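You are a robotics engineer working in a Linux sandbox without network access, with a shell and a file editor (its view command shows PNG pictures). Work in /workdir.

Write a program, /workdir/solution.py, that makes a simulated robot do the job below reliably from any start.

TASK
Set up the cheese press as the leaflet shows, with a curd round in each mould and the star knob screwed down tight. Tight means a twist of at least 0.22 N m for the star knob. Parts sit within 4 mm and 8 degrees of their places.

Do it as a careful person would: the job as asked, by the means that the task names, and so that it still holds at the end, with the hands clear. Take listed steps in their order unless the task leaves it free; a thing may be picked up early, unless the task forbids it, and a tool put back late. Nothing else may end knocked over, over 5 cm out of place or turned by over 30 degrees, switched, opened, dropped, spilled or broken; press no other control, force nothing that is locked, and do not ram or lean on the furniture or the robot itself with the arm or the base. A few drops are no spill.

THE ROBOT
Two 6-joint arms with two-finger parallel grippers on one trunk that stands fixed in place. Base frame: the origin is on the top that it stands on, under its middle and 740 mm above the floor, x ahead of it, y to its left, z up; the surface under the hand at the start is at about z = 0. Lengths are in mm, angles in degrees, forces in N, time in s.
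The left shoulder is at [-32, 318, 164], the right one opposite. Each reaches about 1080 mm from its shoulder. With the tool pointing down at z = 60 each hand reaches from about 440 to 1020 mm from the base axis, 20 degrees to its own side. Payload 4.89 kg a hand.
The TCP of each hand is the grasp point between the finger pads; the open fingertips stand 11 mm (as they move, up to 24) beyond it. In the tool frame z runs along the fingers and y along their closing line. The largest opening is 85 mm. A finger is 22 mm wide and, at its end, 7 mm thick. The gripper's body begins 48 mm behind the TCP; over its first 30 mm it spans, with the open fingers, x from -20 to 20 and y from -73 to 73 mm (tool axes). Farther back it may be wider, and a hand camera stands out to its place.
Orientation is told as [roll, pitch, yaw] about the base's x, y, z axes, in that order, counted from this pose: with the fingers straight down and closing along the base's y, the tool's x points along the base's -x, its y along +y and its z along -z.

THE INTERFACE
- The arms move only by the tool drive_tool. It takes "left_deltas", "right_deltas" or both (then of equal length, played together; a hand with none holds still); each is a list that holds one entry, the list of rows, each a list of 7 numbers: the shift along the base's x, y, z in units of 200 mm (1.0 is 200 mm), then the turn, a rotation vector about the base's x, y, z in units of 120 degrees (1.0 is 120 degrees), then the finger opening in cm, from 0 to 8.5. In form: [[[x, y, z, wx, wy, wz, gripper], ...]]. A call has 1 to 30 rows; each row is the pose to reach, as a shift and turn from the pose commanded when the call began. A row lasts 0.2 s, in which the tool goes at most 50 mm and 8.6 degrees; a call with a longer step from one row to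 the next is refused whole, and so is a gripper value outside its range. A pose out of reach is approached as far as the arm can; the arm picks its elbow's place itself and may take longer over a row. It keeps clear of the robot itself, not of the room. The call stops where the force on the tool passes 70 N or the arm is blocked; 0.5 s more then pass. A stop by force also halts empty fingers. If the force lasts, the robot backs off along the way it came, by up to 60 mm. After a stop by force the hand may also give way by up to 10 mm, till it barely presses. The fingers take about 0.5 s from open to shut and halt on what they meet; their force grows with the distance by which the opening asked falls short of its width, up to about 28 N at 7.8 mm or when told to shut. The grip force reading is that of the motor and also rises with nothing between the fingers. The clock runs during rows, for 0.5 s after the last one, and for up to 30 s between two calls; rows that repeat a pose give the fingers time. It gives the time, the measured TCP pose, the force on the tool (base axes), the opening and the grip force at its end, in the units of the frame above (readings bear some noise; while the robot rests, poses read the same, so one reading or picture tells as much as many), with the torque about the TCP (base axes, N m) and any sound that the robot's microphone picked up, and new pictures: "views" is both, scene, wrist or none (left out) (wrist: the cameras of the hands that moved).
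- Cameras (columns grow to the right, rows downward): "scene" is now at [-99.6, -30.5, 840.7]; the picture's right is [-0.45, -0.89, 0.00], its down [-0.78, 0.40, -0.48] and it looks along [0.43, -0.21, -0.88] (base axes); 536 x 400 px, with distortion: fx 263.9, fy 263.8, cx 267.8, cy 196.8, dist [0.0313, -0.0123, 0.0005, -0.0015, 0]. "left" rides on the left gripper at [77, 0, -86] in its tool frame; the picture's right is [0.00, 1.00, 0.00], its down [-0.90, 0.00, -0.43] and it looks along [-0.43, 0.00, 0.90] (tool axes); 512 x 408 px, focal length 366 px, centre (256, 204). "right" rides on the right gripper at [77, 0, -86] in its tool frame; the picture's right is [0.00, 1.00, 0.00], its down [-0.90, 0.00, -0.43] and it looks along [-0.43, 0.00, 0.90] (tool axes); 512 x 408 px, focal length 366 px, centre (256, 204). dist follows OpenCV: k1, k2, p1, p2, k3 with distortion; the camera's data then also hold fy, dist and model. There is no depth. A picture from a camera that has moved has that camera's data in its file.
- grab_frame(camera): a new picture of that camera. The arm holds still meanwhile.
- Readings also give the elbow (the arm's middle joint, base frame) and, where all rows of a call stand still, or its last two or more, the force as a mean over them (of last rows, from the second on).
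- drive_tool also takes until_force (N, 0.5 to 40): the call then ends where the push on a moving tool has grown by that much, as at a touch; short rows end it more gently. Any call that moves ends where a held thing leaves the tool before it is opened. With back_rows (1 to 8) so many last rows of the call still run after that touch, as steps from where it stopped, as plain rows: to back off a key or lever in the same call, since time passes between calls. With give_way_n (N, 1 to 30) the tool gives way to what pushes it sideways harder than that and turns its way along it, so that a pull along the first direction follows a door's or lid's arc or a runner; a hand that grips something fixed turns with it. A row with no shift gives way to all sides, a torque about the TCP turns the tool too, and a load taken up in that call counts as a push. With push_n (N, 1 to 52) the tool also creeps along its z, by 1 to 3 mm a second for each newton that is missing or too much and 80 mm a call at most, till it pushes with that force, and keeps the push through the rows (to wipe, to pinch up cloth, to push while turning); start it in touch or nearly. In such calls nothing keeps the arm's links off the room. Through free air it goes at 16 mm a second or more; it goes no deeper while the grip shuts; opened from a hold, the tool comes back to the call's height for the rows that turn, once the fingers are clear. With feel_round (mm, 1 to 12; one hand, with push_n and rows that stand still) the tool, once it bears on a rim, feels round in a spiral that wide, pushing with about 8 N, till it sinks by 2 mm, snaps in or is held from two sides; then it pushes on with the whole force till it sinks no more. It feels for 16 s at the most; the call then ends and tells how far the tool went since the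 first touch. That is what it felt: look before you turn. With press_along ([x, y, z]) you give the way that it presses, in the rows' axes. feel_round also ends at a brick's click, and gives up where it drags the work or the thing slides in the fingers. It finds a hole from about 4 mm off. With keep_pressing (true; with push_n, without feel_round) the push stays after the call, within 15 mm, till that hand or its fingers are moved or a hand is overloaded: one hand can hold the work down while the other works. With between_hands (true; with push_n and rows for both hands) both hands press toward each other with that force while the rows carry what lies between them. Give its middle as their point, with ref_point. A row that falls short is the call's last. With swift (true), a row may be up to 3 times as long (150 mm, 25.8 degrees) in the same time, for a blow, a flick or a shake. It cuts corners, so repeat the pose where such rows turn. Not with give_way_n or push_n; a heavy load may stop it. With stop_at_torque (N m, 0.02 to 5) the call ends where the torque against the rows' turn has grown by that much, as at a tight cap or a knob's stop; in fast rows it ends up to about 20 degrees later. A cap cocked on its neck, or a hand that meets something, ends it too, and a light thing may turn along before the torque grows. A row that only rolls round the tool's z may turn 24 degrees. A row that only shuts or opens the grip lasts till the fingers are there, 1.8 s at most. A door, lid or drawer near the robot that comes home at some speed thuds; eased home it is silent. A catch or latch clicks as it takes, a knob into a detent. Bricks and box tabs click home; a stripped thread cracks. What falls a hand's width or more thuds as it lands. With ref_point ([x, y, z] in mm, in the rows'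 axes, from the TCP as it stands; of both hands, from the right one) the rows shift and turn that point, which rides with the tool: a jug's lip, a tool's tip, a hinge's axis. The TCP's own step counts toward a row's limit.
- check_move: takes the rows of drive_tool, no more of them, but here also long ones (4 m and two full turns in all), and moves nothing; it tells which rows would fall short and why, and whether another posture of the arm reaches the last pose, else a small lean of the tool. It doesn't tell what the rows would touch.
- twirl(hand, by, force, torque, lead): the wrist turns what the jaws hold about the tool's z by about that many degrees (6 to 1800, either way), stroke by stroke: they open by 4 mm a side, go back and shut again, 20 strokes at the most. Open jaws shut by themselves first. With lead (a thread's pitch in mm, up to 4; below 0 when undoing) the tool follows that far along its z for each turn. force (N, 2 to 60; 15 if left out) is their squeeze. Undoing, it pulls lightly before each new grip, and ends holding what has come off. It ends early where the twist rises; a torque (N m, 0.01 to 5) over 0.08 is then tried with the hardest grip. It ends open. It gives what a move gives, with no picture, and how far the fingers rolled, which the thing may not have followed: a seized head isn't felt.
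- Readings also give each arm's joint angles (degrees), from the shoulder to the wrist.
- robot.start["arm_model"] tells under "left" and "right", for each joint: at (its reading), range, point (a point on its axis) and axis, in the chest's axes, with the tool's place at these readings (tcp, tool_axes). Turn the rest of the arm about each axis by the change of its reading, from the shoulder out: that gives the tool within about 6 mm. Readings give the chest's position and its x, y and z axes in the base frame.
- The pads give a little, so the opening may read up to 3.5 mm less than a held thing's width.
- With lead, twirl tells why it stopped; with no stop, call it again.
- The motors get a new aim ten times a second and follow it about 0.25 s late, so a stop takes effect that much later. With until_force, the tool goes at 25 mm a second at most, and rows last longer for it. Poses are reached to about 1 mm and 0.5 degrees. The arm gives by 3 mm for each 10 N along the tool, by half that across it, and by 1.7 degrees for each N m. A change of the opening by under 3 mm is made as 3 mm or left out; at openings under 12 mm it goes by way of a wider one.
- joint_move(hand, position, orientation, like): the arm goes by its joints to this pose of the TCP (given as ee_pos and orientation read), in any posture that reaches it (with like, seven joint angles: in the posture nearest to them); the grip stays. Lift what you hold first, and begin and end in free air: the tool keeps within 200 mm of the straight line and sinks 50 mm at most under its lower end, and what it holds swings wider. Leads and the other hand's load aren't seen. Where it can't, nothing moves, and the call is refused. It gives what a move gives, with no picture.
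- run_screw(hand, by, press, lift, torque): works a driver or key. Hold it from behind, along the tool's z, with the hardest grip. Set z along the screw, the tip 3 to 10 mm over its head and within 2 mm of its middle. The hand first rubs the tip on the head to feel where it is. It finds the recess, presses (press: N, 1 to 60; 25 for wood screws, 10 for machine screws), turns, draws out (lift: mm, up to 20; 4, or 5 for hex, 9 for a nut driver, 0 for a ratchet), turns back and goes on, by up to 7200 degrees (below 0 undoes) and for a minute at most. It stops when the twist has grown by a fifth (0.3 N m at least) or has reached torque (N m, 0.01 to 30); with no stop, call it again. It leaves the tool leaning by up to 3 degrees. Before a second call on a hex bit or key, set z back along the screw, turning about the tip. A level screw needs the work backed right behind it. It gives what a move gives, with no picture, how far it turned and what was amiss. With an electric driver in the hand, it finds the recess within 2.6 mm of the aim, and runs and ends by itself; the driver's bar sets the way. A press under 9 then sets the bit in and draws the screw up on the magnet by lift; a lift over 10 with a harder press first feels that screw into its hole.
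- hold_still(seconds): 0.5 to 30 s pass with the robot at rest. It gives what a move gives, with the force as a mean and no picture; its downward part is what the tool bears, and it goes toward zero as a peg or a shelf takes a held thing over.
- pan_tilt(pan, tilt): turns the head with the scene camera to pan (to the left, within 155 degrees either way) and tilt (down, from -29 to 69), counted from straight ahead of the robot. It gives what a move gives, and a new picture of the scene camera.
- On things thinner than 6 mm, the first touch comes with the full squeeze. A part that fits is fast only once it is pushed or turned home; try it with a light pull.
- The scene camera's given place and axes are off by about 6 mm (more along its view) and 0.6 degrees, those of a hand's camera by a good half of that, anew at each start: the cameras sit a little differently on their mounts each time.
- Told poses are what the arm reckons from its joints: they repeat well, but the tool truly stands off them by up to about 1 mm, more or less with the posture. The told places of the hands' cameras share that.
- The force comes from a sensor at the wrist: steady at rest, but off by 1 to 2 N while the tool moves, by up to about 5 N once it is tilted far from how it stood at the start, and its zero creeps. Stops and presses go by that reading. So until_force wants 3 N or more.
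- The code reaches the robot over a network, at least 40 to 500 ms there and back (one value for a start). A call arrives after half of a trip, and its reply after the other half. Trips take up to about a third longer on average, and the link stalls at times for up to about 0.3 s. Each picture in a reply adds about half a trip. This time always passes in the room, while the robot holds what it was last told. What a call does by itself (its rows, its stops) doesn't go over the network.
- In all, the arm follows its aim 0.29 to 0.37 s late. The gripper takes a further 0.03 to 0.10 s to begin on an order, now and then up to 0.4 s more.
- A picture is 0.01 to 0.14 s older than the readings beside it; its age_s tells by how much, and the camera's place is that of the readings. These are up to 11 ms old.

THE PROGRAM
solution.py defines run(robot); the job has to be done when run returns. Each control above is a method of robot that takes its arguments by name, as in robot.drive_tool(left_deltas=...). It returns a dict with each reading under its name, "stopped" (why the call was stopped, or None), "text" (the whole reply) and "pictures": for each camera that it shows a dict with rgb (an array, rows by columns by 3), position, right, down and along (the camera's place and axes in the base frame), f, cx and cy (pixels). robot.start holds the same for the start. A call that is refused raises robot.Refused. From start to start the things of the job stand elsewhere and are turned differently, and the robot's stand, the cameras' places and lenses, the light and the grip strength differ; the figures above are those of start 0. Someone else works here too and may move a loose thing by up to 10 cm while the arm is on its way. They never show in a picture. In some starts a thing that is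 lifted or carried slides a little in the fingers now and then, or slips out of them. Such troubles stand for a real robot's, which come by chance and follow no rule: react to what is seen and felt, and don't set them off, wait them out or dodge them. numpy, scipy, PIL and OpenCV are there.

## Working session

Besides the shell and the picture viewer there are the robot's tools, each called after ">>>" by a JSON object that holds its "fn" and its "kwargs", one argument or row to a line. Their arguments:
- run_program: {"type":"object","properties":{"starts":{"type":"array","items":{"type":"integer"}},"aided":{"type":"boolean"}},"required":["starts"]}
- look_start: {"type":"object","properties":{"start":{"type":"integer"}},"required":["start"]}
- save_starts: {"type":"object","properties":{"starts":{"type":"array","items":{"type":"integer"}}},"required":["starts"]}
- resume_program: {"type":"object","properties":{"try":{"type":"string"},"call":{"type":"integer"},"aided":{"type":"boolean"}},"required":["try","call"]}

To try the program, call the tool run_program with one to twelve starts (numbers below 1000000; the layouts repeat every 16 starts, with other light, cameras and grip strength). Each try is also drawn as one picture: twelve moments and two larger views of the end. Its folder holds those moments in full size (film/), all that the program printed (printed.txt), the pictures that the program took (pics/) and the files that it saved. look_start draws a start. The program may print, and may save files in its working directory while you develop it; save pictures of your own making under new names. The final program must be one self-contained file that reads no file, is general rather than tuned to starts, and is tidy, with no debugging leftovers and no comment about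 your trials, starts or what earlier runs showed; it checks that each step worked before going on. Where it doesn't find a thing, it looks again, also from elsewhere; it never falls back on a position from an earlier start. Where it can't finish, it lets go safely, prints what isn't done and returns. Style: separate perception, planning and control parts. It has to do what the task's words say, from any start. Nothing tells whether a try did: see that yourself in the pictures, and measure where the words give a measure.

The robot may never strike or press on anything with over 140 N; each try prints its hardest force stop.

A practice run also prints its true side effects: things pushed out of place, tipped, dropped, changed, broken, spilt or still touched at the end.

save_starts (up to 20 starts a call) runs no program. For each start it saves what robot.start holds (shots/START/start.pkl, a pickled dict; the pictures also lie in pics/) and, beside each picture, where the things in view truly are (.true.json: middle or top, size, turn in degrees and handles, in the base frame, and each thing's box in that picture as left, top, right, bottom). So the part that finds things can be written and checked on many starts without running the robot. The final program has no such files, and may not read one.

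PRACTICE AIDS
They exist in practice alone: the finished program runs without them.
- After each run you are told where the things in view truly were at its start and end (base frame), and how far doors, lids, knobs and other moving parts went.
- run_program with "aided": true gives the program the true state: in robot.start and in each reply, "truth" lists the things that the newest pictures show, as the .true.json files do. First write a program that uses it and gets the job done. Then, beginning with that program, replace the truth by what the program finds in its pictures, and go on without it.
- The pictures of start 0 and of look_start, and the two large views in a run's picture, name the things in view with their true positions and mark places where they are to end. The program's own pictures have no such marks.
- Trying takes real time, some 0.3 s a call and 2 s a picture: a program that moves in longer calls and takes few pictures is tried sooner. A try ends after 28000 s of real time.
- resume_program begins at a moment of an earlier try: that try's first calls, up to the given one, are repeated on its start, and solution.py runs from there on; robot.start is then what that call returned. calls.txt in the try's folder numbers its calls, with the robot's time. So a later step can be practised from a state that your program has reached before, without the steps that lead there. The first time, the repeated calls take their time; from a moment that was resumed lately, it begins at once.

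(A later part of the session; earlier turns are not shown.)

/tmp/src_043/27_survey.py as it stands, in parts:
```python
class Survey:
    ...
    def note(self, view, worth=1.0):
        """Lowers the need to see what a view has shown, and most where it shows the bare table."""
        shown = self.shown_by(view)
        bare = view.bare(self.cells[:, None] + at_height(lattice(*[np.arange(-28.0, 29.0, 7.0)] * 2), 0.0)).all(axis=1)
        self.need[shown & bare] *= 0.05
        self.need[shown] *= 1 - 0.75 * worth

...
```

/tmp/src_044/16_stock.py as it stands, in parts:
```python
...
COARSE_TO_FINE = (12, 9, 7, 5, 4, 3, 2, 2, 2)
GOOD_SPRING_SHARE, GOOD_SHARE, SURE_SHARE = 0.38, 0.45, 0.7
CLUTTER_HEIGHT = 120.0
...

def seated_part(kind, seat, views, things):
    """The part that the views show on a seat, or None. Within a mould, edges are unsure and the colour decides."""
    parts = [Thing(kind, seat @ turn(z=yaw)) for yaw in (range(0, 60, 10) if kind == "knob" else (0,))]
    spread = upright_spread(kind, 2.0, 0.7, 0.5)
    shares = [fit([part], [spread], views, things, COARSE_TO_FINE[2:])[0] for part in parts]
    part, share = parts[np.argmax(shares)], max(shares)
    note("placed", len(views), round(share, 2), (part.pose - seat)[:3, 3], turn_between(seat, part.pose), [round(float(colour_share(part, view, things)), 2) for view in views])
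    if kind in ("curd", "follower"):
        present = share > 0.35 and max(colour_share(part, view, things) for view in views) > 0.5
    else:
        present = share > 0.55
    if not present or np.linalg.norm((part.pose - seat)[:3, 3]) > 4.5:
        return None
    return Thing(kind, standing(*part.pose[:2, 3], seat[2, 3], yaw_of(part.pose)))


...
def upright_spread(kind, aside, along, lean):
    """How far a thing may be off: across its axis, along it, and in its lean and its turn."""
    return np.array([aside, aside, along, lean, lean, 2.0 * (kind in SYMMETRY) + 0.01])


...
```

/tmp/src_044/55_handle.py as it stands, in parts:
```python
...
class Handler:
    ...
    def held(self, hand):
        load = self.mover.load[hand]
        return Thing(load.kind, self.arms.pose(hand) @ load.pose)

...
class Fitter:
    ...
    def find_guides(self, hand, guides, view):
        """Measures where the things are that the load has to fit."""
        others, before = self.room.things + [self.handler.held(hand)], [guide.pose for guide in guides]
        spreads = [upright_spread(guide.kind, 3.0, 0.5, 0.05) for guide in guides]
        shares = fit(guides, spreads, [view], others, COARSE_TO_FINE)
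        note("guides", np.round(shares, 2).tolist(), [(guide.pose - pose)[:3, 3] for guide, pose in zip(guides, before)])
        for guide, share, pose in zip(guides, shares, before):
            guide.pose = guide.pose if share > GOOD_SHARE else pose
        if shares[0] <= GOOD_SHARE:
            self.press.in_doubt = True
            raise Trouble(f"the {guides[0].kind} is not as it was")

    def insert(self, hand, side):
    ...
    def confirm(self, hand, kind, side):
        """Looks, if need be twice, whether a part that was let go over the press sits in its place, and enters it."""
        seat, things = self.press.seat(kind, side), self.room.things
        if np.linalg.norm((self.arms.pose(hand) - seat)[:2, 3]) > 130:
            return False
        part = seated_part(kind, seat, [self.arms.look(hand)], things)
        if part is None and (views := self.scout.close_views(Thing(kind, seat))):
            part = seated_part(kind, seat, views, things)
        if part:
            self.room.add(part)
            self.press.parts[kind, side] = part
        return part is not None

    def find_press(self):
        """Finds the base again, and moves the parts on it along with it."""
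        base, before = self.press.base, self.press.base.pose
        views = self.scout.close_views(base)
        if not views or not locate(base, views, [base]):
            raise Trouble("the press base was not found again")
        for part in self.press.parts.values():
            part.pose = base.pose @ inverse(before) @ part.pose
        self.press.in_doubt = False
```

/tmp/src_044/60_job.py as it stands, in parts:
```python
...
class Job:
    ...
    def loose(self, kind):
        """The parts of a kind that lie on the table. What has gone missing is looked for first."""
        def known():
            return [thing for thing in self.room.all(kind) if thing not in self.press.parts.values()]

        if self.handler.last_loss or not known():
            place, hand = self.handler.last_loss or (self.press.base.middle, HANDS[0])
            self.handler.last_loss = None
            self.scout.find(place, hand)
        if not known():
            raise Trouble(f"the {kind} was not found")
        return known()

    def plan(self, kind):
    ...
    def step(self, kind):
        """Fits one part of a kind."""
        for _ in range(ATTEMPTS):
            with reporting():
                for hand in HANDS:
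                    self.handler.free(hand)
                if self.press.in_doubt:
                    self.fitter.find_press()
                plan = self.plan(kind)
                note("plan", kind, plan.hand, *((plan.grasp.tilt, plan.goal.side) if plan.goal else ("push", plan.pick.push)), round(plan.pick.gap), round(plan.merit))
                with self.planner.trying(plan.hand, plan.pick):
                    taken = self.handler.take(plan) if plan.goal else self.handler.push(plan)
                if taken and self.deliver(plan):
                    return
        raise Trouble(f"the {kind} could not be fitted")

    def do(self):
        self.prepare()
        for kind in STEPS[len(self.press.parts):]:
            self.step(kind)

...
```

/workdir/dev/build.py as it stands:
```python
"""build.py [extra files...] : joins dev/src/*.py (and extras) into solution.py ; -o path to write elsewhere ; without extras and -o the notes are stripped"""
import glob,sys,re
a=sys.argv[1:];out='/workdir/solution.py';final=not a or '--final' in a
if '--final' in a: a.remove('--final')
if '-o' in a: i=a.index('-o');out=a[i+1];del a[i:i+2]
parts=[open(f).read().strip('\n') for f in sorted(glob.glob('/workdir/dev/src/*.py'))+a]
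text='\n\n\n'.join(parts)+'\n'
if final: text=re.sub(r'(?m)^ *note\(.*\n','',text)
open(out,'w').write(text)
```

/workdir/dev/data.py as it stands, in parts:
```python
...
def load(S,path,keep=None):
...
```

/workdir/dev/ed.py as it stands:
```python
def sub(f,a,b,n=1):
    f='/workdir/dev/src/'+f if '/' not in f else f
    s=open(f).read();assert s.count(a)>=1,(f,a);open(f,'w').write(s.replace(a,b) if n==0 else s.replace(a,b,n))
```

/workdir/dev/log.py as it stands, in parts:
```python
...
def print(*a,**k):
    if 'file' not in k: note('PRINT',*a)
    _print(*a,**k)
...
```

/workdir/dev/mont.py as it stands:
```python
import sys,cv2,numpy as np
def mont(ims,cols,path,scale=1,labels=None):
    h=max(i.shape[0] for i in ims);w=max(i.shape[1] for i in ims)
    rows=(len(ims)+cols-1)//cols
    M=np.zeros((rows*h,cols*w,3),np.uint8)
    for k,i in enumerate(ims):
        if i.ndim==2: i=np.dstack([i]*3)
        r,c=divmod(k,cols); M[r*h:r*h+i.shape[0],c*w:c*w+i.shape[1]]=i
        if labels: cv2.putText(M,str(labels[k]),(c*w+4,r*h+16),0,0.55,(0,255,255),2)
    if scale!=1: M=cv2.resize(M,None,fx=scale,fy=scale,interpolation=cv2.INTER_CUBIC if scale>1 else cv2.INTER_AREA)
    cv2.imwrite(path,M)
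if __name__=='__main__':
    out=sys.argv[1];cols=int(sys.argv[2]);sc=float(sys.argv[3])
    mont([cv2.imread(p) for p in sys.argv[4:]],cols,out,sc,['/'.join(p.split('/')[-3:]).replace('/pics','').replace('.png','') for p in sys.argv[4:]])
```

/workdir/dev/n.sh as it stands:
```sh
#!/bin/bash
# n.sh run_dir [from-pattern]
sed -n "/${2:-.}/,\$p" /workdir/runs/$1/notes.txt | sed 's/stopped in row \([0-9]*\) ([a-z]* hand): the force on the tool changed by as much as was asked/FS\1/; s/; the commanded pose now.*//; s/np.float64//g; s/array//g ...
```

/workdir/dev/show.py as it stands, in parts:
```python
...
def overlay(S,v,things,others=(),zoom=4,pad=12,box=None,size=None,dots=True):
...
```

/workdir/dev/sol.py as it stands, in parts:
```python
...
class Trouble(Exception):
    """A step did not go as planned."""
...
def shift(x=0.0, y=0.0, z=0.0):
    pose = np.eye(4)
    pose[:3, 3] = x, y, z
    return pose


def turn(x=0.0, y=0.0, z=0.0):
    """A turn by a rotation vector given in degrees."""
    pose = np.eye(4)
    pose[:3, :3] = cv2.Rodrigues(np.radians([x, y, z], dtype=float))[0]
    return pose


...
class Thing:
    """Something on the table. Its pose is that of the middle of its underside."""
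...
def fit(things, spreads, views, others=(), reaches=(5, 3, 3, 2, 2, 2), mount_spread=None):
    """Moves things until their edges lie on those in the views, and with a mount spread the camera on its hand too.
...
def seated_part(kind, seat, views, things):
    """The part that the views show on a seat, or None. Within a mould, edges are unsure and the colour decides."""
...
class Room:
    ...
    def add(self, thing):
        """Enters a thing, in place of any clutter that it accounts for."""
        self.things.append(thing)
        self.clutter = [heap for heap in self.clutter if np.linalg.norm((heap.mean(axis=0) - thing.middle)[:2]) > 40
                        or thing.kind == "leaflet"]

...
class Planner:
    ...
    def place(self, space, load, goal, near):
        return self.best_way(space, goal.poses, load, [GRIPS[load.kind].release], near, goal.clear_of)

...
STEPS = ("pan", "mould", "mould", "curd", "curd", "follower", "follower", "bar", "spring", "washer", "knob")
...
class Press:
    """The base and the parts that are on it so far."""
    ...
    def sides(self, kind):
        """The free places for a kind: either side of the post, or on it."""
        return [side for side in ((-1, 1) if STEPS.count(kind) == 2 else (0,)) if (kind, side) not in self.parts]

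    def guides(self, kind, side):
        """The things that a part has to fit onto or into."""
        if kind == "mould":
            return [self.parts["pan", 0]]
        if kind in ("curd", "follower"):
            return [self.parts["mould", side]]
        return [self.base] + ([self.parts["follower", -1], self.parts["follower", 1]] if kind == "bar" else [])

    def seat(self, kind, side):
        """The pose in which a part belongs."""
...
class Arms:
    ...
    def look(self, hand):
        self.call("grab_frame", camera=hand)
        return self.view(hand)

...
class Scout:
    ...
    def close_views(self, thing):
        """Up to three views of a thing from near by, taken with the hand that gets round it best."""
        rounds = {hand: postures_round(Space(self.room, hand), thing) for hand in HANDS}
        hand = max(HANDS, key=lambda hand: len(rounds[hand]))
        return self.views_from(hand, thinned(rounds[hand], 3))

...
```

>>> {"fn": "run_program", "kwargs": {
  "starts": [56,57,58,59,60,61,62,63]
}}

```text
start 56: the program ran to its end; ended at 768 s after 313 calls; force stops 0; side effects: none; picture: runs/044_start56/film.png
truly, at the start (base frame, mm): drip pan middle [248.0, 253.0, 12.0], turned 4.0 degrees; cheese mould middle [238.0, 366.0, 28.0], turned 82.0 degrees; curd round middle [125.0, -177.0, 29.0], turned -91.0 degrees; wooden follower middle [102.0, 14.0, 26.0], turned -83.0 degrees; cheese mould middle [467.0, 245.0, 28.0], turned -91.0 degrees; curd round middle [105.0, 95.0, 23.0], turned 159.0 degrees; wooden follower middle [260.0, -179.0, 26.0], turned -89.0 degrees; press bar middle [436.0, 36.0, 8.0], turned -145.0 degrees; press spring middle [357.0, -85.0, 15.0], turned 29.0 degrees; thrust washer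 middle [525.0, -255.0, 5.0], turned 8.0 degrees; star knob middle [268.0, -306.0, 11.0], turned -139.0 degrees; leaflet middle [672.0, 103.0, 133.0], turned -78.0 degrees; mortar middle [769.0, -545.0, 45.0], turned -20.0 degrees; press base middle [234.0, 50.0, 91.0], turned -90.0 degrees; drying board middle [354.0, -220.0, 14.0], turned -90.0 degrees
truly, at the end (base frame, mm): drip pan middle [235.0, 50.0, 37.0], turned -90.0 degrees; cheese mould middle [235.0, -3.0, 57.0], turned -68.0 degrees; wooden follower middle [234.0, 101.0, 105.0], turned -23.0 degrees; cheese mould middle [235.0, 101.0, 57.0], turned 179.0 degrees; curd round middle [235.0, 101.0, 56.0], turned 141.0 degrees; wooden follower middle [235.0, -4.0, 104.0], turned -74.0 degrees; press bar middle [233.0, 49.0, 120.0], turned -89.0 degrees; press spring middle [232.0, 51.0, 143.0], turned 44.0 degrees; star knob middle [234.0, 50.0, 178.0], turned 160.0 degrees; press base middle [234.0, 50.0, 91.0], turned -90.0 degrees; cheese slate middle [147.0, -193.0, 3.0], turned -100.0 degrees; drying board middle [354.0, -220.0, 14.0], turned -90.0 degrees
The press is set up and its knob is tight.

start 57: the program ran to its end; ended at 871 s after 340 calls; force stops 0; side effects: none; picture: runs/044_start57/film.png
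truly, at the start (base frame, mm): drip pan middle [51.0, -157.0, 12.0], turned 49.0 degrees; cheese mould middle [213.0, -22.0, 28.0], turned 42.0 degrees; curd round middle [453.0, -460.0, 23.0], turned -140.0 degrees; wooden follower middle [461.0, -216.0, 26.0], turned -70.0 degrees; cheese mould middle [238.0, 131.0, 28.0], turned -41.0 degrees; wooden follower middle [422.0, -111.0, 26.0], turned 70.0 degrees; press bar middle [352.0, 54.0, 8.0], turned 62.0 degrees; press spring middle [379.0, -550.0, 15.0], turned -110.0 degrees; thrust washer middle [389.0, -53.0, 5.0], turned 56.0 degrees; star knob middle [572.0, -326.0, 19.0], turned 9.0 degrees; leaflet middle [637.0, 80.0, 133.0], turned -45.0 degrees; cheese slate middle [257.0, -442.0, 3.0], turned -75.0 degrees; press base middle [272.0, -223.0, 91.0], turned -45.0 degrees; drying board middle [596.0, -304.0, 14.0], turned -37.0 degrees
truly, at the end (base frame, mm): drip pan middle [269.0, -222.0, 37.0], turned -46.0 degrees; cheese mould middle [232.0, -185.0, 57.0], turned 70.0 degrees; wooden follower middle [306.0, -260.0, 104.0], turned -117.0 degrees; cheese mould middle [305.0, -259.0, 57.0], turned 22.0 degrees; wooden follower middle [233.0, -186.0, 104.0], turned 55.0 degrees; press bar middle [271.0, -223.0, 120.0], turned -46.0 degrees; press spring middle [271.0, -224.0, 143.0], turned -35.0 degrees; thrust washer middle [269.0, -224.0, 163.0], turned 41.0 degrees; star knob middle [270.0, -223.0, 178.0], turned -82.0 degrees; press base middle [270.0, -223.0, 91.0], turned -45.0 degrees; cheese slate middle [257.0, -442.0, 3.0], turned -75.0 degrees
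Setback: the left arm was stopped: stopped in row 6 (left hand): the held thing left the tool; the commanded pose is now the measured one.
Setback: the pan has slipped out of the fingers.
The press is set up and its knob is tight.

start 58: the program ran to its end; ended at 784 s after 322 calls; force stops 0; side effects: none; picture: runs/044_start58/film.png
truly, at the start (base frame, mm): drip pan middle [25.0, 169.0, 12.0], turned -179.0 degrees; cheese mould middle [451.0, -135.0, 28.0], turned -152.0 degrees; wooden follower middle [279.0, -220.0, 26.0], turned -90.0 degrees; cheese mould middle [327.0, 200.0, 28.0], turned -83.0 degrees; curd round middle [547.0, -311.0, 23.0], turned -106.0 degrees; wooden follower middle [-4.0, -181.0, 26.0], turned 55.0 degrees; press bar middle [355.0, -44.0, 8.0], turned -91.0 degrees; thrust washer middle [426.0, -337.0, 5.0], turned 5.0 degrees; leaflet middle [754.0, -12.0, 133.0], turned -85.0 degrees; press base middle [234.0, -50.0, 91.0], turned -90.0 degrees; drying board middle [354.0, -320.0, 14.0], turned -90.0 degrees; mortar middle [769.0, -645.0, 45.0], turned -20.0 degrees
truly, at the end (base frame, mm): drip pan middle [233.0, -50.0, 37.0], turned 90.0 degrees; cheese mould middle [233.0, -102.0, 57.0], turned -92.0 degrees; wooden follower middle [232.0, -102.0, 104.0], turned -76.0 degrees; cheese mould middle [234.0, 2.0, 57.0], turned 7.0 degrees; curd round middle [233.0, 1.0, 55.0], turned -48.0 degrees; wooden follower middle [233.0, 3.0, 104.0], turned 25.0 degrees; press bar middle [233.0, -48.0, 120.0], turned -91.0 degrees; press spring middle [233.0, -51.0, 143.0], turned 89.0 degrees; star knob middle [234.0, -49.0, 178.0], turned 159.0 degrees; press base middle [234.0, -49.0,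 91.0], turned -90.0 degrees; cheese slate middle [194.0, -288.0, 3.0], turned -90.0 degrees; drying board middle [354.0, -320.0, 14.0], turned -90.0 degrees
Setback: the curd is not between the fingers.
The press is set up and its knob is tight.

start 59: the program ran to its end; ended at 864 s after 324 calls; force stops 0; side effects: none; picture: runs/044_start59/film.png
truly, at the start (base frame, mm): drip pan middle [60.0, 251.0, 12.0], turned 169.0 degrees; cheese mould middle [276.0, 191.0, 28.0], turned -52.0 degrees; wooden follower middle [292.0, -432.0, 26.0], turned 59.0 degrees; cheese mould middle [422.0, 233.0, 28.0], turned 58.0 degrees; curd round middle [-31.0, -301.0, 23.0], turned -179.0 degrees; wooden follower middle [229.0, -255.0, 26.0], turned -90.0 degrees; press bar middle [372.0, -62.0, 8.0], turned 68.0 degrees; press spring middle [284.0, -97.0, 15.0], turned 84.0 degrees; thrust washer middle [221.0, -167.0, 5.0], turned 95.0 degrees; star knob middle [7.0, -105.0, 11.0], turned 59.0 degrees; leaflet middle [680.0, -50.0, 133.0], turned -73.0 degrees; mortar middle [719.0, -595.0, 45.0], turned -20.0 degrees; drying board middle [304.0, -270.0, 14.0], turned -90.0 degrees
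truly, at the end (base frame, mm): drip pan middle [183.0, 0.0, 37.0], turned -90.0 degrees; cheese mould middle [182.0, 51.0, 57.0], turned -6.0 degrees; curd round middle [181.0, 52.0, 55.0], turned -78.0 degrees; wooden follower middle [182.0, 51.0, 104.0], turned 74.0 degrees; cheese mould middle [182.0, -52.0, 57.0], turned -108.0 degrees; curd round middle [181.0, -52.0, 55.0], turned -149.0 degrees; wooden follower middle [183.0, -52.0, 104.0], turned -89.0 degrees; press bar middle [184.0, -1.0, 120.0], turned 90.0 degrees; press spring middle [185.0, -1.0, 143.0], turned 42.0 degrees; thrust washer middle [183.0, 0.0, 163.0], turned 141.0 degrees; star knob middle [183.0, -1.0, 178.0], turned -84.0 degrees; press base middle [183.0, -1.0, 91.0], turned -90.0 degrees; cheese slate middle [144.0, -237.0, 3.0], turned -90.0 degrees; drying board middle [304.0, -270.0, 14.0], turned -90.0 degrees
The press is set up and its knob is tight.

start 60: the program ran to its end; ended at 913 s after 328 calls; force stops 0; side effects: none; picture: runs/044_start60/film.png
truly, at the start (base frame, mm): drip pan middle [16.0, -240.0, 12.0], turned 128.0 degrees; cheese mould middle [88.0, 149.0, 28.0], turned -132.0 degrees; curd round middle [368.0, -372.0, 29.0], turned -48.0 degrees; wooden follower middle [424.0, -312.0, 26.0], turned -45.0 degrees; cheese mould middle [198.0, -9.0, 28.0], turned -93.0 degrees; curd round middle [482.0, -445.0, 29.0], turned 91.0 degrees; wooden follower middle [573.0, -121.0, 26.0], turned 172.0 degrees; press bar middle [438.0, -124.0, 8.0], turned -67.0 degrees; press spring middle [372.0, -161.0, 15.0], turned 59.0 degrees; star knob middle [538.0, -544.0, 11.0], turned 74.0 degrees; leaflet middle [682.0, 102.0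, 133.0], turned -45.0 degrees; cheese slate middle [411.0, -420.0, 3.0], turned -45.0 degrees; drying board middle [547.0, -330.0, 14.0], turned -45.0 degrees; press base middle [272.0, -223.0, 91.0], turned -45.0 degrees
truly, at the end (base frame, mm): drip pan middle [270.0, -223.0, 37.0], turned 134.0 degrees; cheese mould middle [306.0, -261.0, 57.0], turned 47.0 degrees; curd round middle [305.0, -260.0, 55.0], turned -64.0 degrees; wooden follower middle [306.0, -262.0, 104.0], turned -30.0 degrees; cheese mould middle [234.0, -186.0, 57.0], turned -63.0 degrees; curd round middle [235.0, -188.0, 55.0], turned 132.0 degrees; wooden follower middle [235.0, -186.0, 104.0], turned 141.0 degrees; press bar middle [271.0, -225.0, 120.0], turned -46.0 degrees; press spring middle [271.0, -225.0, 143.0], turned 56.0 degrees; thrust washer middle [272.0, -225.0, 163.0], turned -126.0 degrees; star knob middle [271.0, -224.0, 178.0], turned -61.0 degrees; press base middle [271.0, -224.0, 91.0], turned -45.0 degrees; cheese slate middle [411.0, -420.0, 3.0], turned -45.0 degrees; drying board middle [547.0, -330.0, 14.0], turned -45.0 degrees
A rest was left out: there is no free way for the right arm.
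A rest was left out: there is no free way for the right arm.
The press is set up and its knob is tight.

start 61: the program ran to its end; ended at 883 s after 328 calls; force stops 0; side effects: none; picture: runs/044_start61/film.png
truly, at the start (base frame, mm): drip pan middle [5.0, -223.0, 12.0], turned 60.0 degrees; cheese mould middle [322.0, -92.0, 28.0], turned 39.0 degrees; curd round middle [382.0, -500.0, 29.0], turned -137.0 degrees; wooden follower middle [452.0, -227.0, 26.0], turned -55.0 degrees; cheese mould middle [165.0, -21.0, 28.0], turned -100.0 degrees; curd round middle [417.0, -565.0, 27.0], turned -10.0 degrees; wooden follower middle [597.0, -266.0, 26.0], turned 31.0 degrees; press bar middle [415.0, -133.0, 8.0], turned -114.0 degrees; press spring middle [535.0, -548.0, 15.0], turned -156.0 degrees; star knob middle [460.0, -346.0, 19.0], turned 63.0 degrees; cheese slate middle [413.0, -488.0, 3.0], turned -46.0 degrees; leaflet middle [666.0, -4.0, 133.0], turned -58.0 degrees; press base middle [272.0, -294.0, 91.0], turned -45.0 degrees; drying board middle [540.0, -385.0, 14.0], turned -38.0 degrees
truly, at the end (base frame, mm): drip pan middle [271.0, -294.0, 37.0], turned -45.0 degrees; cheese mould middle [235.0, -256.0, 57.0], turned -22.0 degrees; wooden follower middle [308.0, -330.0, 105.0], turned -56.0 degrees; cheese mould middle [308.0, -330.0, 57.0], turned -10.0 degrees; wooden follower middle [236.0, -255.0, 104.0], turned 45.0 degrees; press bar middle [272.0, -294.0, 120.0], turned 134.0 degrees; press spring middle [271.0, -294.0, 143.0], turned -65.0 degrees; star knob middle [271.0, -293.0, 178.0], turned -18.0 degrees; press base middle [271.0, -293.0, 91.0], turned -45.0 degrees; cheese slate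 middle [413.0, -488.0, 3.0], turned -46.0 degrees; drying board middle [540.0, -385.0, 14.0], turned -38.0 degrees
The press is set up and its knob is tight.

start 62: the program ran to its end; ended at 945 s after 341 calls; force stops 0; side effects: none; picture: runs/044_start62/film.png
truly, at the start (base frame, mm): drip pan middle [206.0, 220.0, 12.0], turned -88.0 degrees; cheese mould middle [437.0, 268.0, 28.0], turned 53.0 degrees; wooden follower middle [449.0, -284.0, 26.0], turned -44.0 degrees; cheese mould middle [49.0, 187.0, 28.0], turned -79.0 degrees; wooden follower middle [422.0, -190.0, 26.0], turned 86.0 degrees; press bar middle [417.0, 26.0, 8.0], turned 34.0 degrees; press spring middle [276.0, -362.0, 9.0], turned 91.0 degrees; thrust washer middle [199.0, -315.0, 11.0], turned 29.0 degrees; star knob middle [28.0, -148.0, 11.0], turned -158.0 degrees; leaflet middle [723.0, -71.0, 133.0], turned -70.0 degrees; press base middle [234.0, -50.0, 91.0], turned -90.0 degrees; drying board middle [333.0, -311.0, 14.0], turned -90.0 degrees
truly, at the end (base frame, mm): drip pan middle [233.0, -50.0, 37.0], turned -90.0 degrees; cheese mould middle [233.0, -103.0, 57.0], turned 58.0 degrees; curd round middle [236.0, -103.0, 55.0], turned -59.0 degrees; wooden follower middle [233.0, 2.0, 104.0], turned -44.0 degrees; cheese mould middle [233.0, 2.0, 57.0], turned -79.0 degrees; curd round middle [233.0, 2.0, 56.0], turned 33.0 degrees; wooden follower middle [234.0, -103.0, 104.0], turned 101.0 degrees; press bar middle [234.0, -51.0, 120.0], turned 91.0 degrees; press spring middle [233.0, -49.0, 143.0], turned 171.0 degrees; thrust washer middle [234.0, -50.0, 163.0], turned 105.0 degrees; star knob middle [233.0, -50.0, 178.0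], turned 68.0 degrees; press base middle [233.0, -50.0, 91.0], turned -90.0 degrees; drying board middle [333.0, -311.0, 14.0], turned -90.0 degrees; cheese slate middle [212.0, -336.0, 3.0], turned -96.0 degrees
Setback: the hand was stopped on its way to the pan.
Setback: the hand was stopped on its way to the pan.
The press is set up and its knob is tight.

start 63: the program ran to its end; ended at 3170 s after 1225 calls; force stops 0; side effects: none; picture: runs/044_start63/film.png
truly, at the start (base frame, mm): drip pan middle [-4.0, -222.0, 12.0], turned -119.0 degrees; cheese mould middle [329.0, 3.0, 28.0], turned -68.0 degrees; curd round middle [517.0, -164.0, 23.0], turned 54.0 degrees; wooden follower middle [458.0, -117.0, 26.0], turned 44.0 degrees; cheese mould middle [223.0, 59.0, 28.0], turned -156.0 degrees; curd round middle [553.0, -495.0, 23.0], turned 119.0 degrees; wooden follower middle [665.0, -182.0, 26.0], turned 145.0 degrees; press bar middle [333.0, -121.0, 8.0], turned 128.0 degrees; press spring middle [436.0, -246.0, 15.0], turned -178.0 degrees; thrust washer middle [259.0, -480.0, 5.0], turned 52.0 degrees; star knob middle [662.0, -438.0, 11.0], turned -176.0 degrees; leaflet middle [520.0, 146.0, 133.0], turned -64.0 degrees; cheese slate middle [411.0, -420.0, 3.0], turned -45.0 degrees; press base middle [272.0, -223.0, 91.0], turned -45.0 degrees; drying board middle [547.0, -330.0, 14.0], turned -45.0 degrees
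truly, at the end (base frame, mm): drip pan middle [271.0, -222.0, 37.0], turned 134.0 degrees; cheese mould middle [307.0, -260.0, 57.0], turned -111.0 degrees; curd round middle [517.0, -164.0, 23.0], turned 54.0 degrees; wooden follower middle [458.0, -117.0, 26.0], turned 44.0 degrees; cheese mould middle [234.0, -184.0, 57.0], turned -18.0 degrees; wooden follower middle [665.0, -182.0, 26.0], turned 145.0 degrees; press bar middle [333.0, -121.0, 8.0], turned 128.0 degrees; press spring middle [436.0, -246.0, 15.0], turned -178.0 degrees; press base middle [272.0, -223.0, 91.0], turned -45.0 degrees
Setback: the mould is not where it was seen.
Setback: the mould was not found.
Setback: the mould was not found.
Setback: the mould was not found.
Setback: the mould was not found.
Setback: the mould is not where it was seen.
A viewpoint was left out: there is no free way for the right arm.
Setback: the mould was not found.
Setback: the mould was not found.
Setback: the mould was not found.
Setback: the mould was not found.
Setback: the mould was not found.
A viewpoint was left out: there is no free way for the left arm.
Setback: the mould was not found.
Setback: the mould was not found.
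Setback: the mould was not found.
Stopped: the mould could not be fitted. Not done: mould, curd, curd, follower, follower, bar, spring, washer, knob.
```

```bash
cd /workdir/dev; ./n.sh 044_start63 "STEP pan" 190 | head -60 | grep -v "lowered"
```

```text
81@219 STEP pan
81@219 plan pan left 0 0 30 60
83@225 locate pan [[0.86, 0.86]]
83@225 hover pan 0.9 [-3.7 -221.4 -0.4] 0.0
86@232 down 0.77 [-0.4 -0.1 1.8]
87@234 grip {} z 29.5 F [-0.1, 0.4, 2.9] T [-0.08, -0.04, -0.04] w 2.8 35.8 
89@236 held [0.55, 0.68, 0.55, 0.7] 6 0.7 [0.1 0.7 -2. ] [0. 0.2 -0.2] 2.8
89@236 rest right [-128. -5. 40. 35. 90. 119.7] 19
92@242 held [0.64, 0.56, 0.77, 0.69] 6 0.77 [0.6 -0.8 0.1] [-0. -0.1 -0. ] 2.8
92@242 guides [0.77] [([0.4, -0.4, 0.2])]
95@246 held [0.81, 0.71, 0.81, 0.71] 6 0.81 [0.1 -0.1 0.1] [-0. -0.1 0.1] 2.8
100@261 grip {} z 54.5 F [0.1, 1.4, 0.3] T [-0.2, 0.02, 0.02] w 8.0 0.1 
102@264 placed 1 0.83 [-0.1 -0.7 -0.3] [-0.1 -0.4 0.4] [1.0]
102@264 STEP mould
102@264 plan mould left 0 -1 30 66
104@268 locate mould [[0.9, 0.9]]
104@268 hover mould 2.1 [328.4 2.7 -0.1] 0.1
107@274 down 0.74 [-0.2 -0.1 0.2]
108@276 grip {} z 52.3 F [-0.5, 0.6, 0.4] T [-0.09, -0.09, 0.01] w 58.1 39.6 
110@278 held [0.73, 0.65, 0.74, 0.65] 6 0.74 [-0. -0.3 -0.1] [-0. -0. -0.] 58.1
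112@281 held [0.77, 0.63, 0.79, 0.48] 6 0.79 [-0.3 -0.6 0. ] [-0. 0. -0.] 58.1
112@281 guides [0.82] [([-0.2, 1. , 0.1])]
116@290 held [0.81, 0.66, 0.82, 0.57] 6 0.82 [-0.3 0.1 0.1] [-0. 0. -0.] 58.1
119@294 held [0.7, 0.6, 0.7, 0.49] 6 0.7 [0.5 -0.2 0.1] [-0. 0.1 -0. ] 58.1
120@301 feel_round {'feel_round': 4.0, 'push_n': 8.0, 'press_along': [0, 0, -1]} z 82.3 F [-0.5, 1.6, 0.9] T [0.0, -0.02, -0.01] w 58.1 40.2 stopped in row 1 (left hand): it sank and bears a
120@301 text: ['the left tool went since the first touch: [-4.2, 0.6, 1.2]', 'stopped in row 1 (left hand): it sank and bears again, or is held from two sides; the commanded pose is now the 
123@305 grip {} z 81.8 F [0.0, 0.6, -0.2] T [-0.09, -0.01, -0.01] w 67.2 0.1 
125@308 placed 1 0.55 [-0.9 -1.1 0.1] [-0.3 0.7 0. ] [0.88]
132@325 placed 3 0.47 [0.4 -0.2 1.5] [-0. -0.6 0. ] [0.82, 0.69, 0.92]
138@332 find 150.0 left 3 ['mould']
138@332 rest left [0. -5. 40. 35. 90. 64.7] -34
157@376 locate mould [[0.39, 0.39], [0.57, 0.39]]
157@376 find 400.0 left 12 []
157@376 plan mould left 0 1 30 64
159@403 locate mould [[0.91, 0.91]]
159@403 hover mould 2.5 [222.6 59. -0. ] 0.0
162@409 down 0.74 [0.3 -0. 0.7]
163@411 grip {} z 51.7 F [-0.4, 0.5, 0.1] T [-0.09, -0.06, 0.01] w 57.7 40.0 
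165@413 held [0.65, 0.65, 0.65, 0.65] 30 0.65 [-0.2 0.2 -0.5] [-0.2 -0.7 -0. ] 57.7
168@422 held [0.54, 0.42, 0.69, 0.61] 6 0.69 [-1.6 -0. 0. ] [-0. 0.1 0. ] 57.7
168@422 guides [0.76] [([0.6, 0.9, -0.1])]
172@432 held [0.64, 0.53, 0.65, 0.55] 30 0.65 [0.2 -0.4 0. ] [-0. 0. 0.] 57.7
175@436 held [0.75, 0.62, 0.68, 0.51] 6 0.75 [-0.3 0.3 0. ] [-0. 0.1 0. ] 57.7
176@453 feel_round {'feel_round': 4.0, 'push_n': 8.0, 'press_along': [0, 0, -1]} z 80.6 F [-8.2, -10.2, 7.1] T [-0.4, 0.27, 0.02] w 57.7 39.5 
176@453 text: ['the left tool went since the first touch: [-0.1, 3.0, -4.3]']
178@456 grip {} z 80.5 F [-0.7, 1.2, -0.1] T [-0.17, -0.1, 0.0] w 67.5 0.1 
180@459 placed 1 0.9 [0. 1.4 0.2] [-0.7 -0.5 -0. ] [0.9]
180@459 STEP mould
180@459 plan mould right 45 -1 5 19
180@459 rest left [0. -5. 40. 35. 90. -120.] 32
184@474 locate mould [[0.12, 0.12]]
```

```bash
cd /workdir/dev; export OMP_NUM_THREADS=1 OPENBLAS_NUM_THREADS=1; grep -n "^12[0-9]\|^13[0-3]" ../runs/044_start63/calls.txt | grep grab; cat > t29.py <<'E'
"""t29.py run kind side n... : overlay of seat pose in logged pictures"""
import sol as S,numpy as np,data,show,sys
from sol import *
from mont import mont
np.set_printoptions(precision=1,suppress=True,linewidth=200)
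S.note=print
run,kind,side=sys.argv[1],sys.argv[2],int(sys.argv[3]);ns=[int(a) for a in sys.argv[4:]];ims=[]
for v in data.load(S,f'/workdir/runs/{run}/log.pkl',lambda l:l['n'] in ns):
    T=[Thing(k,p) for k,p in v.log['things']];pan=[t for t in T if t.kind=='pan'][0];base=[t for t in T if t.kind=='base'][0]
    P=Press();P.base=base;P.parts['pan',0]=pan;seat=P.seat(kind,side);print(v.log['n'],seat[:3,3],[(t.kind,t.middle) for t in T if t.kind in('mould','pan','base')])
    part=seated_part(kind,seat,[v],T) or Thing(kind,seat)
    ims.append(show.overlay(S,v,[part],T,size=480,pad=35))
mont(ims,3,'../view/a.png',1.0)
E
python3 t29.py 044_start63 mould -1 125 128 130 132 180
```

```text
125:125 308.0 s grab_frame
127:127 313.6 s grab_frame
129:129 318.0 s grab_frame
132:132 325.0 s grab_frame
1200:1200 3092.2 s grab_frame
1203:1203 3104.1 s grab_frame
1206:1206 3115.6 s grab_frame
1208:1208 3119.3 s grab_frame
1210:1210 3124.0 s grab_frame
1213:1213 3134.2 s grab_frame
1215:1215 3137.8 s grab_frame
1217:1217 3145.2 s grab_frame
1219:1219 3157.8 s grab_frame
1221:1221 3160.1 s grab_frame
1223:1223 3163.1 s grab_frame
1225:1225 3169.4 s grab_frame
125 [ 309.  -259.2   28.8] [('base', array([ 271.7, -223.4,   90.3])), ('mould', array([222. ,  61.3,  27.9])), ('pan', array([ 271.6, -223.1,   36.9]))]
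placed 1 0.55 [-0.9 -1.1  0.1] [-0.3  0.7  0. ] [0.86]
132 [ 309.  -259.2   28.8] [('base', array([ 271.7, -223.4,   90.3])), ('mould', array([222. ,  61.3,  27.9])), ('pan', array([ 271.6, -223.1,   36.9]))]
placed 1 0.61 [ 0.5  1.  -0.1] [ 0.3 -0.1  0. ] [0.93]
180 [ 309.8 -258.    28.8] [('base', array([ 271.7, -223.4,   90.3])), ('pan', array([ 272.2, -222.1,   36.8])), ('mould', array([ 567. , -357. ,   36.5]))]
placed 1 0.42 [-0.6 -0.  -0. ] [ 0.5 -0.1 -0. ] [0.89]
```

View /workdir/view/a.png

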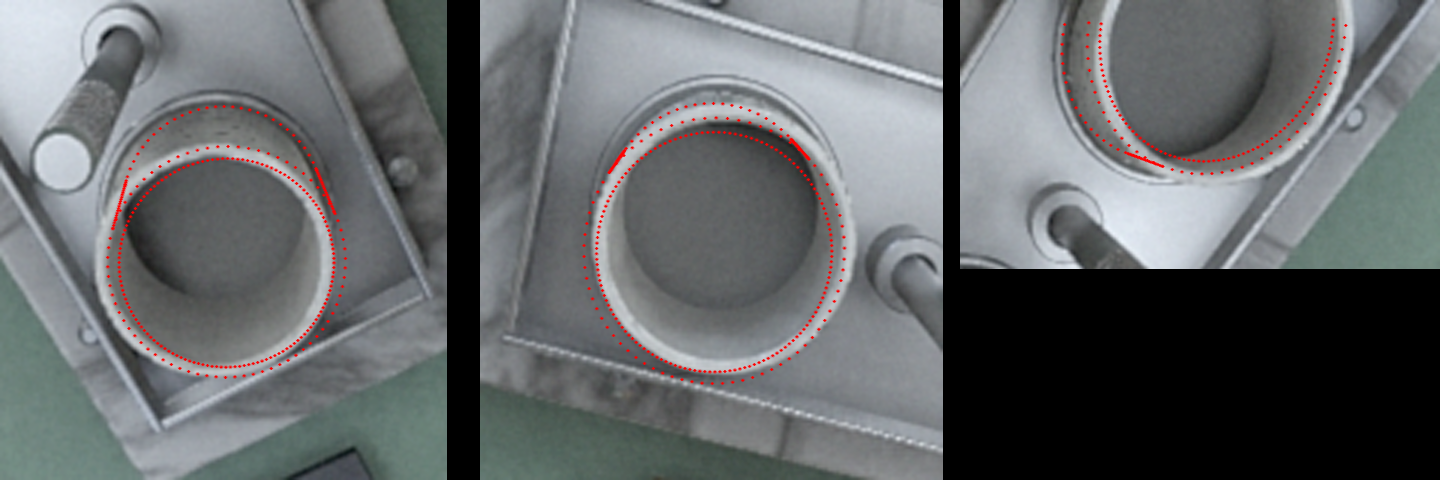

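```bash
cd /workdir/dev; export OMP_NUM_THREADS=1 OPENBLAS_NUM_THREADS=1; python3 - <<'E'
from ed import sub
sub('16_stock.py','''def seated_part(kind, seat, views, things):
    """The part that the views show on a seat, or None. Within a mould, edges are unsure and the colour decides."""
    parts = [Thing(kind, seat @ turn(z=yaw)) for yaw in (range(0, 60, 10) if kind == "knob" else (0,))]
    spread = upright_spread(kind, 2.0, 0.7, 0.5)
    shares = [fit([part], [spread], views, things, COARSE_TO_FINE[2:])[0] for part in parts]
    part, share = parts[np.argmax(shares)], max(shares)
''','''def fit_upright(kind, poses, spread, views, others, reaches):
    """The best fit of a thing, as a share of edges and the thing, starting from some poses and from all round them.

    Where edges lie side by side, as on a rim, a fit from one start alone may hold on to the wrong one.
    """
    starts = [shift(*2.8 * turn(z=bearing)[:3, 0]) for bearing in range(0, 360, 60)]
    things = [Thing(kind, start @ pose) for start in [np.eye(4), *starts] for pose in poses]
    shares = np.array([fit([thing], [spread], views, others, reaches)[0] for thing in things])
    best = np.argmax(shares + 0.05 * (np.arange(len(things)) < len(poses)))
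    return shares[best], things[best]


def seated_part(kind, seat, views, things):
    """The part that the views show on a seat, or None. Within a mould, edges are unsure and the colour decides."""
    poses = [seat @ turn(z=yaw) for yaw in (range(0, 60, 10) if kind == "knob" else (0,))]
    share, part = fit_upright(kind, poses, upright_spread(kind, 2.0, 0.7, 0.5), views, things, COARSE_TO_FINE[2:])
''')
E
python3 build.py -o sol.py; cat > t30.py <<'E'
"""t30.py run... : seated_part on logged confirm views: the part itself, and the next part (absent)"""
import sol as S,numpy as np,data,sys,pickle
from sol import *
np.set_printoptions(precision=1,suppress=True,linewidth=200)
last=[];S.note=lambda *a:last.append(a);R={}
for run in sys.argv[1:]:
    snaps=pickle.load(open(f'/workdir/runs/{run}/snaps.pkl','rb'))
    V=data.load(S,f'/workdir/runs/{run}/log.pkl',lambda l:l['tag']=='confirm')
    for v in V:
        before=max(n for n in snaps if n<v.log['n']);sn=snaps[before];T=[Thing(k,p) for k,p in v.log['things']]
        P=Press();P.base=[t for t in T if t.kind=='base'][0]
        for key,i in sn['parts'].items():
            k,p=sn['things'][i];P.parts[key]=min([t for t in T if t.kind==k],key=lambda t:np.linalg.norm((t.pose-p)[:3,3]))
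        kind=STEPS[len(P.parts)]
        side=min(P.sides(kind),key=lambda s:np.linalg.norm((P.seat(kind,s)-v.tool)[:2,3]))
        seat=P.seat(kind,side);part=seated_part(kind,seat,[v],T);l=last[-1]
        R.setdefault((kind,'in'),[]).append(l[2])
        if not part or l[2]<0.6 or np.linalg.norm(l[3])>2.5: print(run,v.log['n'],kind,bool(part),*l[2:],flush=True)
        if not part: continue
        P.parts[kind,side]=part;T.append(part)
        nxt={'pan':'mould','mould':'curd','curd':'follower','bar':'spring','spring':'washer','washer':'knob'}.get(kind) or ('bar' if len(P.parts)==7 else None)
        if nxt:
            sd=(side or 1) if STEPS.count(nxt)==2 else 0
            part=seated_part(nxt,P.seat(nxt,sd),[v],T);l=last[-1];R.setdefault((nxt,'out'),[]).append(l[2])
            if part: print(run,v.log['n'],'FALSE',nxt,*l[2:],flush=True)
for k,s in sorted(R.items()): print(k,len(s),np.percentile(s,[0,10,50,90,100]).round(2).tolist())
E
(timeout 550 python3 t30.py $(cd ../runs; ls -d 043_* 041_start4[0-4]) > /tmp/a.txt 2>&1 &); timeout 550 python3 t30.py $(cd ../runs; ls -d 044_* 041_start4[5-7]); sleep 20; cat /tmp/a.txt
```

```text
041_start46 164 curd True 0.56 [-0.5  0.7  0.1] [ 0.3  0.  -0. ] [0.94]
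041_start47 166 curd True 0.57 [ 0.   0.4 -0. ] [ 0.3 -0.  -0. ] [0.94]
044_start63 125 mould True 0.94 [-2.6 -0.5 -0. ] [ 0.1 -0.4 -0. ] [0.86]
('bar', 'in') 10 [0.8, 0.8, 0.86, 0.88, 0.88]
('bar', 'out') 10 [0.27, 0.37, 0.44, 0.47, 0.47]
('curd', 'in') 20 [0.56, 0.62, 0.67, 0.75, 0.85]
('curd', 'out') 22 [0.3, 0.33, 0.41, 0.45, 0.47]
('follower', 'in') 20 [0.61, 0.63, 0.68, 0.76, 0.79]
('follower', 'out') 20 [0.44, 0.46, 0.52, 0.54, 0.54]
('knob', 'in') 9 [0.75, 0.79, 0.82, 0.86, 0.88]
('knob', 'out') 9 [0.14, 0.18, 0.29, 0.33, 0.4]
('mould', 'in') 22 [0.86, 0.87, 0.92, 0.94, 0.95]
('mould', 'out') 11 [0.32, 0.33, 0.36, 0.45, 0.5]
('pan', 'in') 11 [0.73, 0.74, 0.8, 0.87, 0.88]
('spring', 'in') 9 [0.67, 0.69, 0.75, 0.82, 0.85]
('spring', 'out') 10 [0.2, 0.2, 0.3, 0.34, 0.34]
('washer', 'in') 9 [0.77, 0.82, 0.88, 0.91, 0.93]
('washer', 'out') 9 [0.31, 0.38, 0.47, 0.51, 0.52]
041_start40 131 mould True 0.95 [-2.2  1.9 -0.1] [-0.  -0.1 -0. ] [0.87]
041_start40 167 curd False 0.38 [ 0.7  3.  -0. ] [0.1 0.  0. ] [0.02]
041_start44 125 mould True 0.92 [-2.3 -2.5  0. ] [-0.1 -0.3  0. ] [0.84]
041_start44 155 mould True 0.93 [0.2 2.5 0.1] [-0.   0.4 -0. ] [0.92]
041_start44 283 FALSE washer 0.55 [1.9 3.1 0.3] [ 0. -0.  0.] [0.1]
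043_start49 187 curd True 0.81 [ 0.6  2.8 -0.5] [-0.1 -0.3 -0. ] [0.93]
043_start51 181 curd True 0.74 [ 2.5  1.3 -0.6] [0.2 0.1 0. ] [0.94]
043_start51 305 spring True 0.78 [-1.9  2.9 -0.9] [-0.1 -0.  -0. ] [0.27]
043_start52 118 mould True 0.95 [-1.9  2.5 -0.1] [-0.  -0.1 -0. ] [0.95]
043_start52 208 curd True 0.65 [-2.6  3.  -0.5] [ 0.3 -0.2 -0. ] [0.95]
043_start54 290 spring True 0.84 [-2.3 -2.6 -0.3] [0.2 0.2 0. ] [0.47]
('bar', 'in') 12 [0.85, 0.85, 0.86, 0.88, 0.89]
('bar', 'out') 12 [0.33, 0.33, 0.42, 0.47, 0.53]
('curd', 'in') 25 [0.38, 0.64, 0.69, 0.76, 0.81]
('curd', 'out') 24 [0.33, 0.37, 0.41, 0.47, 0.49]
('follower', 'in') 24 [0.63, 0.67, 0.7, 0.76, 0.8]
('follower', 'out') 24 [0.47, 0.48, 0.52, 0.54, 0.56]
('knob', 'in') 12 [0.8, 0.8, 0.83, 0.86, 0.87]
('knob', 'out') 12 [0.21, 0.21, 0.27, 0.37, 0.38]
('mould', 'in') 24 [0.87, 0.91, 0.93, 0.95, 0.95]
('mould', 'out') 12 [0.24, 0.32, 0.37, 0.47, 0.47]
('pan', 'in') 12 [0.76, 0.81, 0.86, 0.89, 0.9]
('spring', 'in') 12 [0.7, 0.71, 0.78, 0.84, 0.85]
('spring', 'out') 12 [0.24, 0.24, 0.3, 0.38, 0.39]
('washer', 'in') 12 [0.82, 0.85, 0.87, 0.89, 0.91]
('washer', 'out') 12 [0.27, 0.39, 0.46, 0.54, 0.55]
```

```bash
cd /workdir/dev; export OMP_NUM_THREADS=1 OPENBLAS_NUM_THREADS=1; python3 - <<'E'
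from ed import sub
sub('16_stock.py','present = share > 0.55','present = share > 0.6')
sub('16_stock.py','np.linalg.norm((part.pose - seat)[:3, 3]) > 4.5','np.linalg.norm((part.pose - seat)[:3, 3]) > 6')
sub('55_handle.py','''        others, before = self.room.things + [self.handler.held(hand)], [guide.pose for guide in guides]
        spreads = [upright_spread(guide.kind, 3.0, 0.5, 0.05) for guide in guides]
        shares = fit(guides, spreads, [view], others, COARSE_TO_FINE)
        note("guides", np.round(shares, 2).tolist(), [(guide.pose - pose)[:3, 3] for guide, pose in zip(guides, before)])
        for guide, share, pose in zip(guides, shares, before):
            guide.pose = guide.pose if share > GOOD_SHARE else pose
        if shares[0] <= GOOD_SHARE:
            self.press.in_doubt = True
            raise Trouble(f"the {guides[0].kind} is not as it was")
''','''        for guide in guides:
            others = [thing for thing in (*self.room.things, self.handler.held(hand)) if thing is not guide]
            spread = upright_spread(guide.kind, 3.0, 0.5, 0.05)
            share, seen = fit_upright(guide.kind, [guide.pose], spread, [view], others, COARSE_TO_FINE)
            note("guide", guide.kind, share, (seen.pose - guide.pose)[:3, 3])
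            if share > GOOD_GUIDE_SHARE:
                guide.pose = seen.pose
            elif guide is guides[0]:
                self.press.in_doubt = True
                raise Trouble(f"the {guide.kind} is not as it was")
''')
sub('55_handle.py','GOOD_GUIDE_SHARE','GOOD_SHARE')
sub('55_handle.py','''        seat, things = self.press.seat(kind, side), self.room.things
        if np.linalg.norm((self.arms.pose(hand) - seat)[:2, 3]) > 130:
            return False
        part = seated_part(kind, seat, [self.arms.look(hand)], things)
        if part is None and (views := self.scout.close_views(Thing(kind, seat))):
            part = seated_part(kind, seat, views, things)
        if part:
            self.room.add(part)
            self.press.parts[kind, side] = part
        return part is not None

    def find_press(self):
        """Finds the base again, and moves the parts on it along with it."""
''','''        seat = self.press.seat(kind, side)
        if np.linalg.norm((self.arms.pose(hand) - seat)[:2, 3]) > 130:
            return False
        return (self.enter(kind, side, [self.arms.look(hand)])
                or self.enter(kind, side, self.scout.close_views(Thing(kind, seat))))

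    def enter(self, kind, side, views):
        """Counts a part as fitted if the views show it in its place, and tells whether they do."""
        part = seated_part(kind, self.press.seat(kind, side), views, self.room.things) if views else None
        if part:
            self.room.add(part)
            self.press.parts[kind, side] = part
        return part is not None

    def recheck_press(self, kind):
        """Finds the base again, with the parts on it. Tells whether one more part of a kind sits in its place."""
''')
sub('55_handle.py','''        self.press.in_doubt = False
''','''        self.press.in_doubt = False
        return any(self.enter(kind, side, views) for side in self.press.sides(kind))
''')
sub('55_handle.py','Looks, if need be twice, whether a part that was let go over the press sits in its place, and enters it.','Looks, if need be twice, whether a part that was let go over the press sits in its place.')
sub('60_job.py','''                if self.press.in_doubt:
                    self.fitter.find_press()
''','''                if self.press.in_doubt and self.fitter.recheck_press(kind):
                    return
''')
sub('60_job.py','''        if not known():
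            raise Trouble(f"the {kind} was not found")
''','''        if not known():
            self.press.in_doubt = True
            raise Trouble(f"the {kind} was not found")
''')
E
python3 build.py -o sol.py; cat > t31.py <<'E'
"""t31.py run... : guides with one start against many"""
import sol as S,numpy as np,data,sys,pickle,time
from sol import *
np.set_printoptions(precision=1,suppress=True,linewidth=200)
S.note=lambda *a:0;R={}
for run in sys.argv[1:]:
    snaps=pickle.load(open(f'/workdir/runs/{run}/snaps.pkl','rb'))
    ns=[int(l.split('@')[0]) for l in open(f'/workdir/runs/{run}/notes.txt') if ' guides ' in l]
    for v in data.load(S,f'/workdir/runs/{run}/log.pkl',lambda l:l['n'] in ns):
        before=max(n for n in snaps if n<v.log['n']);sn=snaps[before];T=[Thing(k,p) for k,p in v.log['things']]
        P=Press();P.base=[t for t in T if t.kind=='base'][0]
        for key,i in sn['parts'].items():
            k,p=sn['things'][i];P.parts[key]=min([t for t in T if t.kind==k],key=lambda t:np.linalg.norm((t.pose-p)[:3,3]))
        kind=STEPS[len(P.parts)];k,p=v.log['load'][v.cam];L=Thing(k,v.tool@p)
        side=min(P.sides(kind),key=lambda s:np.linalg.norm((P.seat(kind,s)-L.pose)[:2,3]))
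        for g in P.guides(kind,side):
            O=[t for t in T+[L] if t is not g];sp=upright_spread(g.kind,3,.5,.05);one=Thing(g.kind,g.pose);s1=fit([one],[sp],[v],O,COARSE_TO_FINE)[0]
            s,t=fit_upright(g.kind,[g.pose],sp,[v],O,COARSE_TO_FINE);R.setdefault(g.kind,[]).append(s)
            if np.linalg.norm((t.pose-one.pose)[:3,3])>0.5 or s<0.6: print(run,v.log['n'],kind,g.kind,round(s1,2),round(s,2),(one.pose-g.pose)[:3,3],(t.pose-g.pose)[:3,3],flush=True)
for k,s in sorted(R.items()): print(k,len(s),np.percentile(s,[0,10,50,90,100]).round(2).tolist())
E
(timeout 550 python3 t31.py $(cd ../runs; ls -d 043_* 041_start4[0-4]) > /tmp/a.txt 2>&1 &); timeout 550 python3 t31.py $(cd ../runs; ls -d 044_* 041_start4[5-7]); sleep 20; cat /tmp/a.txt
```

```text
044_start56 174 curd mould 0.59 0.94 [ 0.9 -1.4 -0. ] [-0.5  1.5 -0.1]
044_start56 194 follower mould 0.61 0.94 [-0.1 -0.5 -0.1] [-1.5  2.7 -0.2]
044_start56 232 bar follower 0.49 0.65 [ 2.5 -0.4  0. ] [ 1.1 -0.6  0. ]
044_start57 123 mould pan 0.74 0.79 [-0.  -0.2  0. ] [-0.4 -0.7 -0.1]
044_start61 183 curd mould 0.62 0.94 [ 1.2  0.2 -0. ] [-0.7 -2.4  0.1]
044_start61 222 follower mould 0.62 0.94 [-1.4  0.5 -0.1] [-1.7 -2.7 -0.1]
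044_start62 143 mould pan 0.63 0.71 [-1.9  0.2 -0.2] [-2.9  0.1 -0.3]
044_start62 167 curd mould 0.59 0.9 [ 1.4 -1.4 -0.1] [-1.8 -0.3 -0.2]
044_start62 213 follower mould 0.57 0.94 [-1.1 -1.2 -0.1] [-1.7  2.  -0.1]
base 48 [0.62, 0.7, 0.82, 0.87, 0.91]
follower 20 [0.64, 0.66, 0.72, 0.82, 0.83]
mould 40 [0.88, 0.9, 0.94, 0.95, 0.96]
pan 22 [0.71, 0.73, 0.81, 0.87, 0.91]
041_start40 218 curd mould 0.61 0.92 [ 1.6  0.2 -0.1] [-1.7  0.1 -0.2]
041_start40 238 follower mould 0.64 0.92 [ 0.3  0.7 -0.2] [-2.9 -0.2 -0.4]
041_start41 135 mould pan 0.73 0.83 [ 0.2 -0.2 -0.1] [-0.8 -1.4 -0. ]
043_start49 128 mould pan 0.78 0.85 [ 0.3  0.4 -0.1] [-0.6 -0.  -0. ]
043_start51 196 curd mould 0.63 0.93 [ 1.4  1.1 -0.1] [ 1.5 -2.2  0.1]
043_start51 237 follower mould 0.65 0.94 [-1.   0.  -0.1] [ 0.1 -3.2 -0.3]
043_start52 198 curd mould 0.51 0.93 [ 0.5 -0.1 -0.2] [-0.2  3.2 -0. ]
043_start52 237 follower mould 0.58 0.94 [ 1.1 -0.3 -0.2] [-0.7  3.4 -0.3]
043_start53 129 mould pan 0.76 0.81 [-1.2  1.1  0. ] [-2.3  2.1 -0.2]
043_start54 172 curd mould 0.62 0.96 [ 0.7 -1.1  0. ] [-2.   0.5  0.2]
043_start54 216 follower mould 0.71 0.96 [-0.3 -0.5 -0. ] [-2.5  1.8 -0.3]
base 60 [0.66, 0.76, 0.83, 0.86, 0.88]
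follower 24 [0.64, 0.68, 0.75, 0.8, 0.82]
mould 48 [0.86, 0.89, 0.93, 0.96, 0.96]
pan 25 [0.78, 0.81, 0.86, 0.89, 0.91]
```

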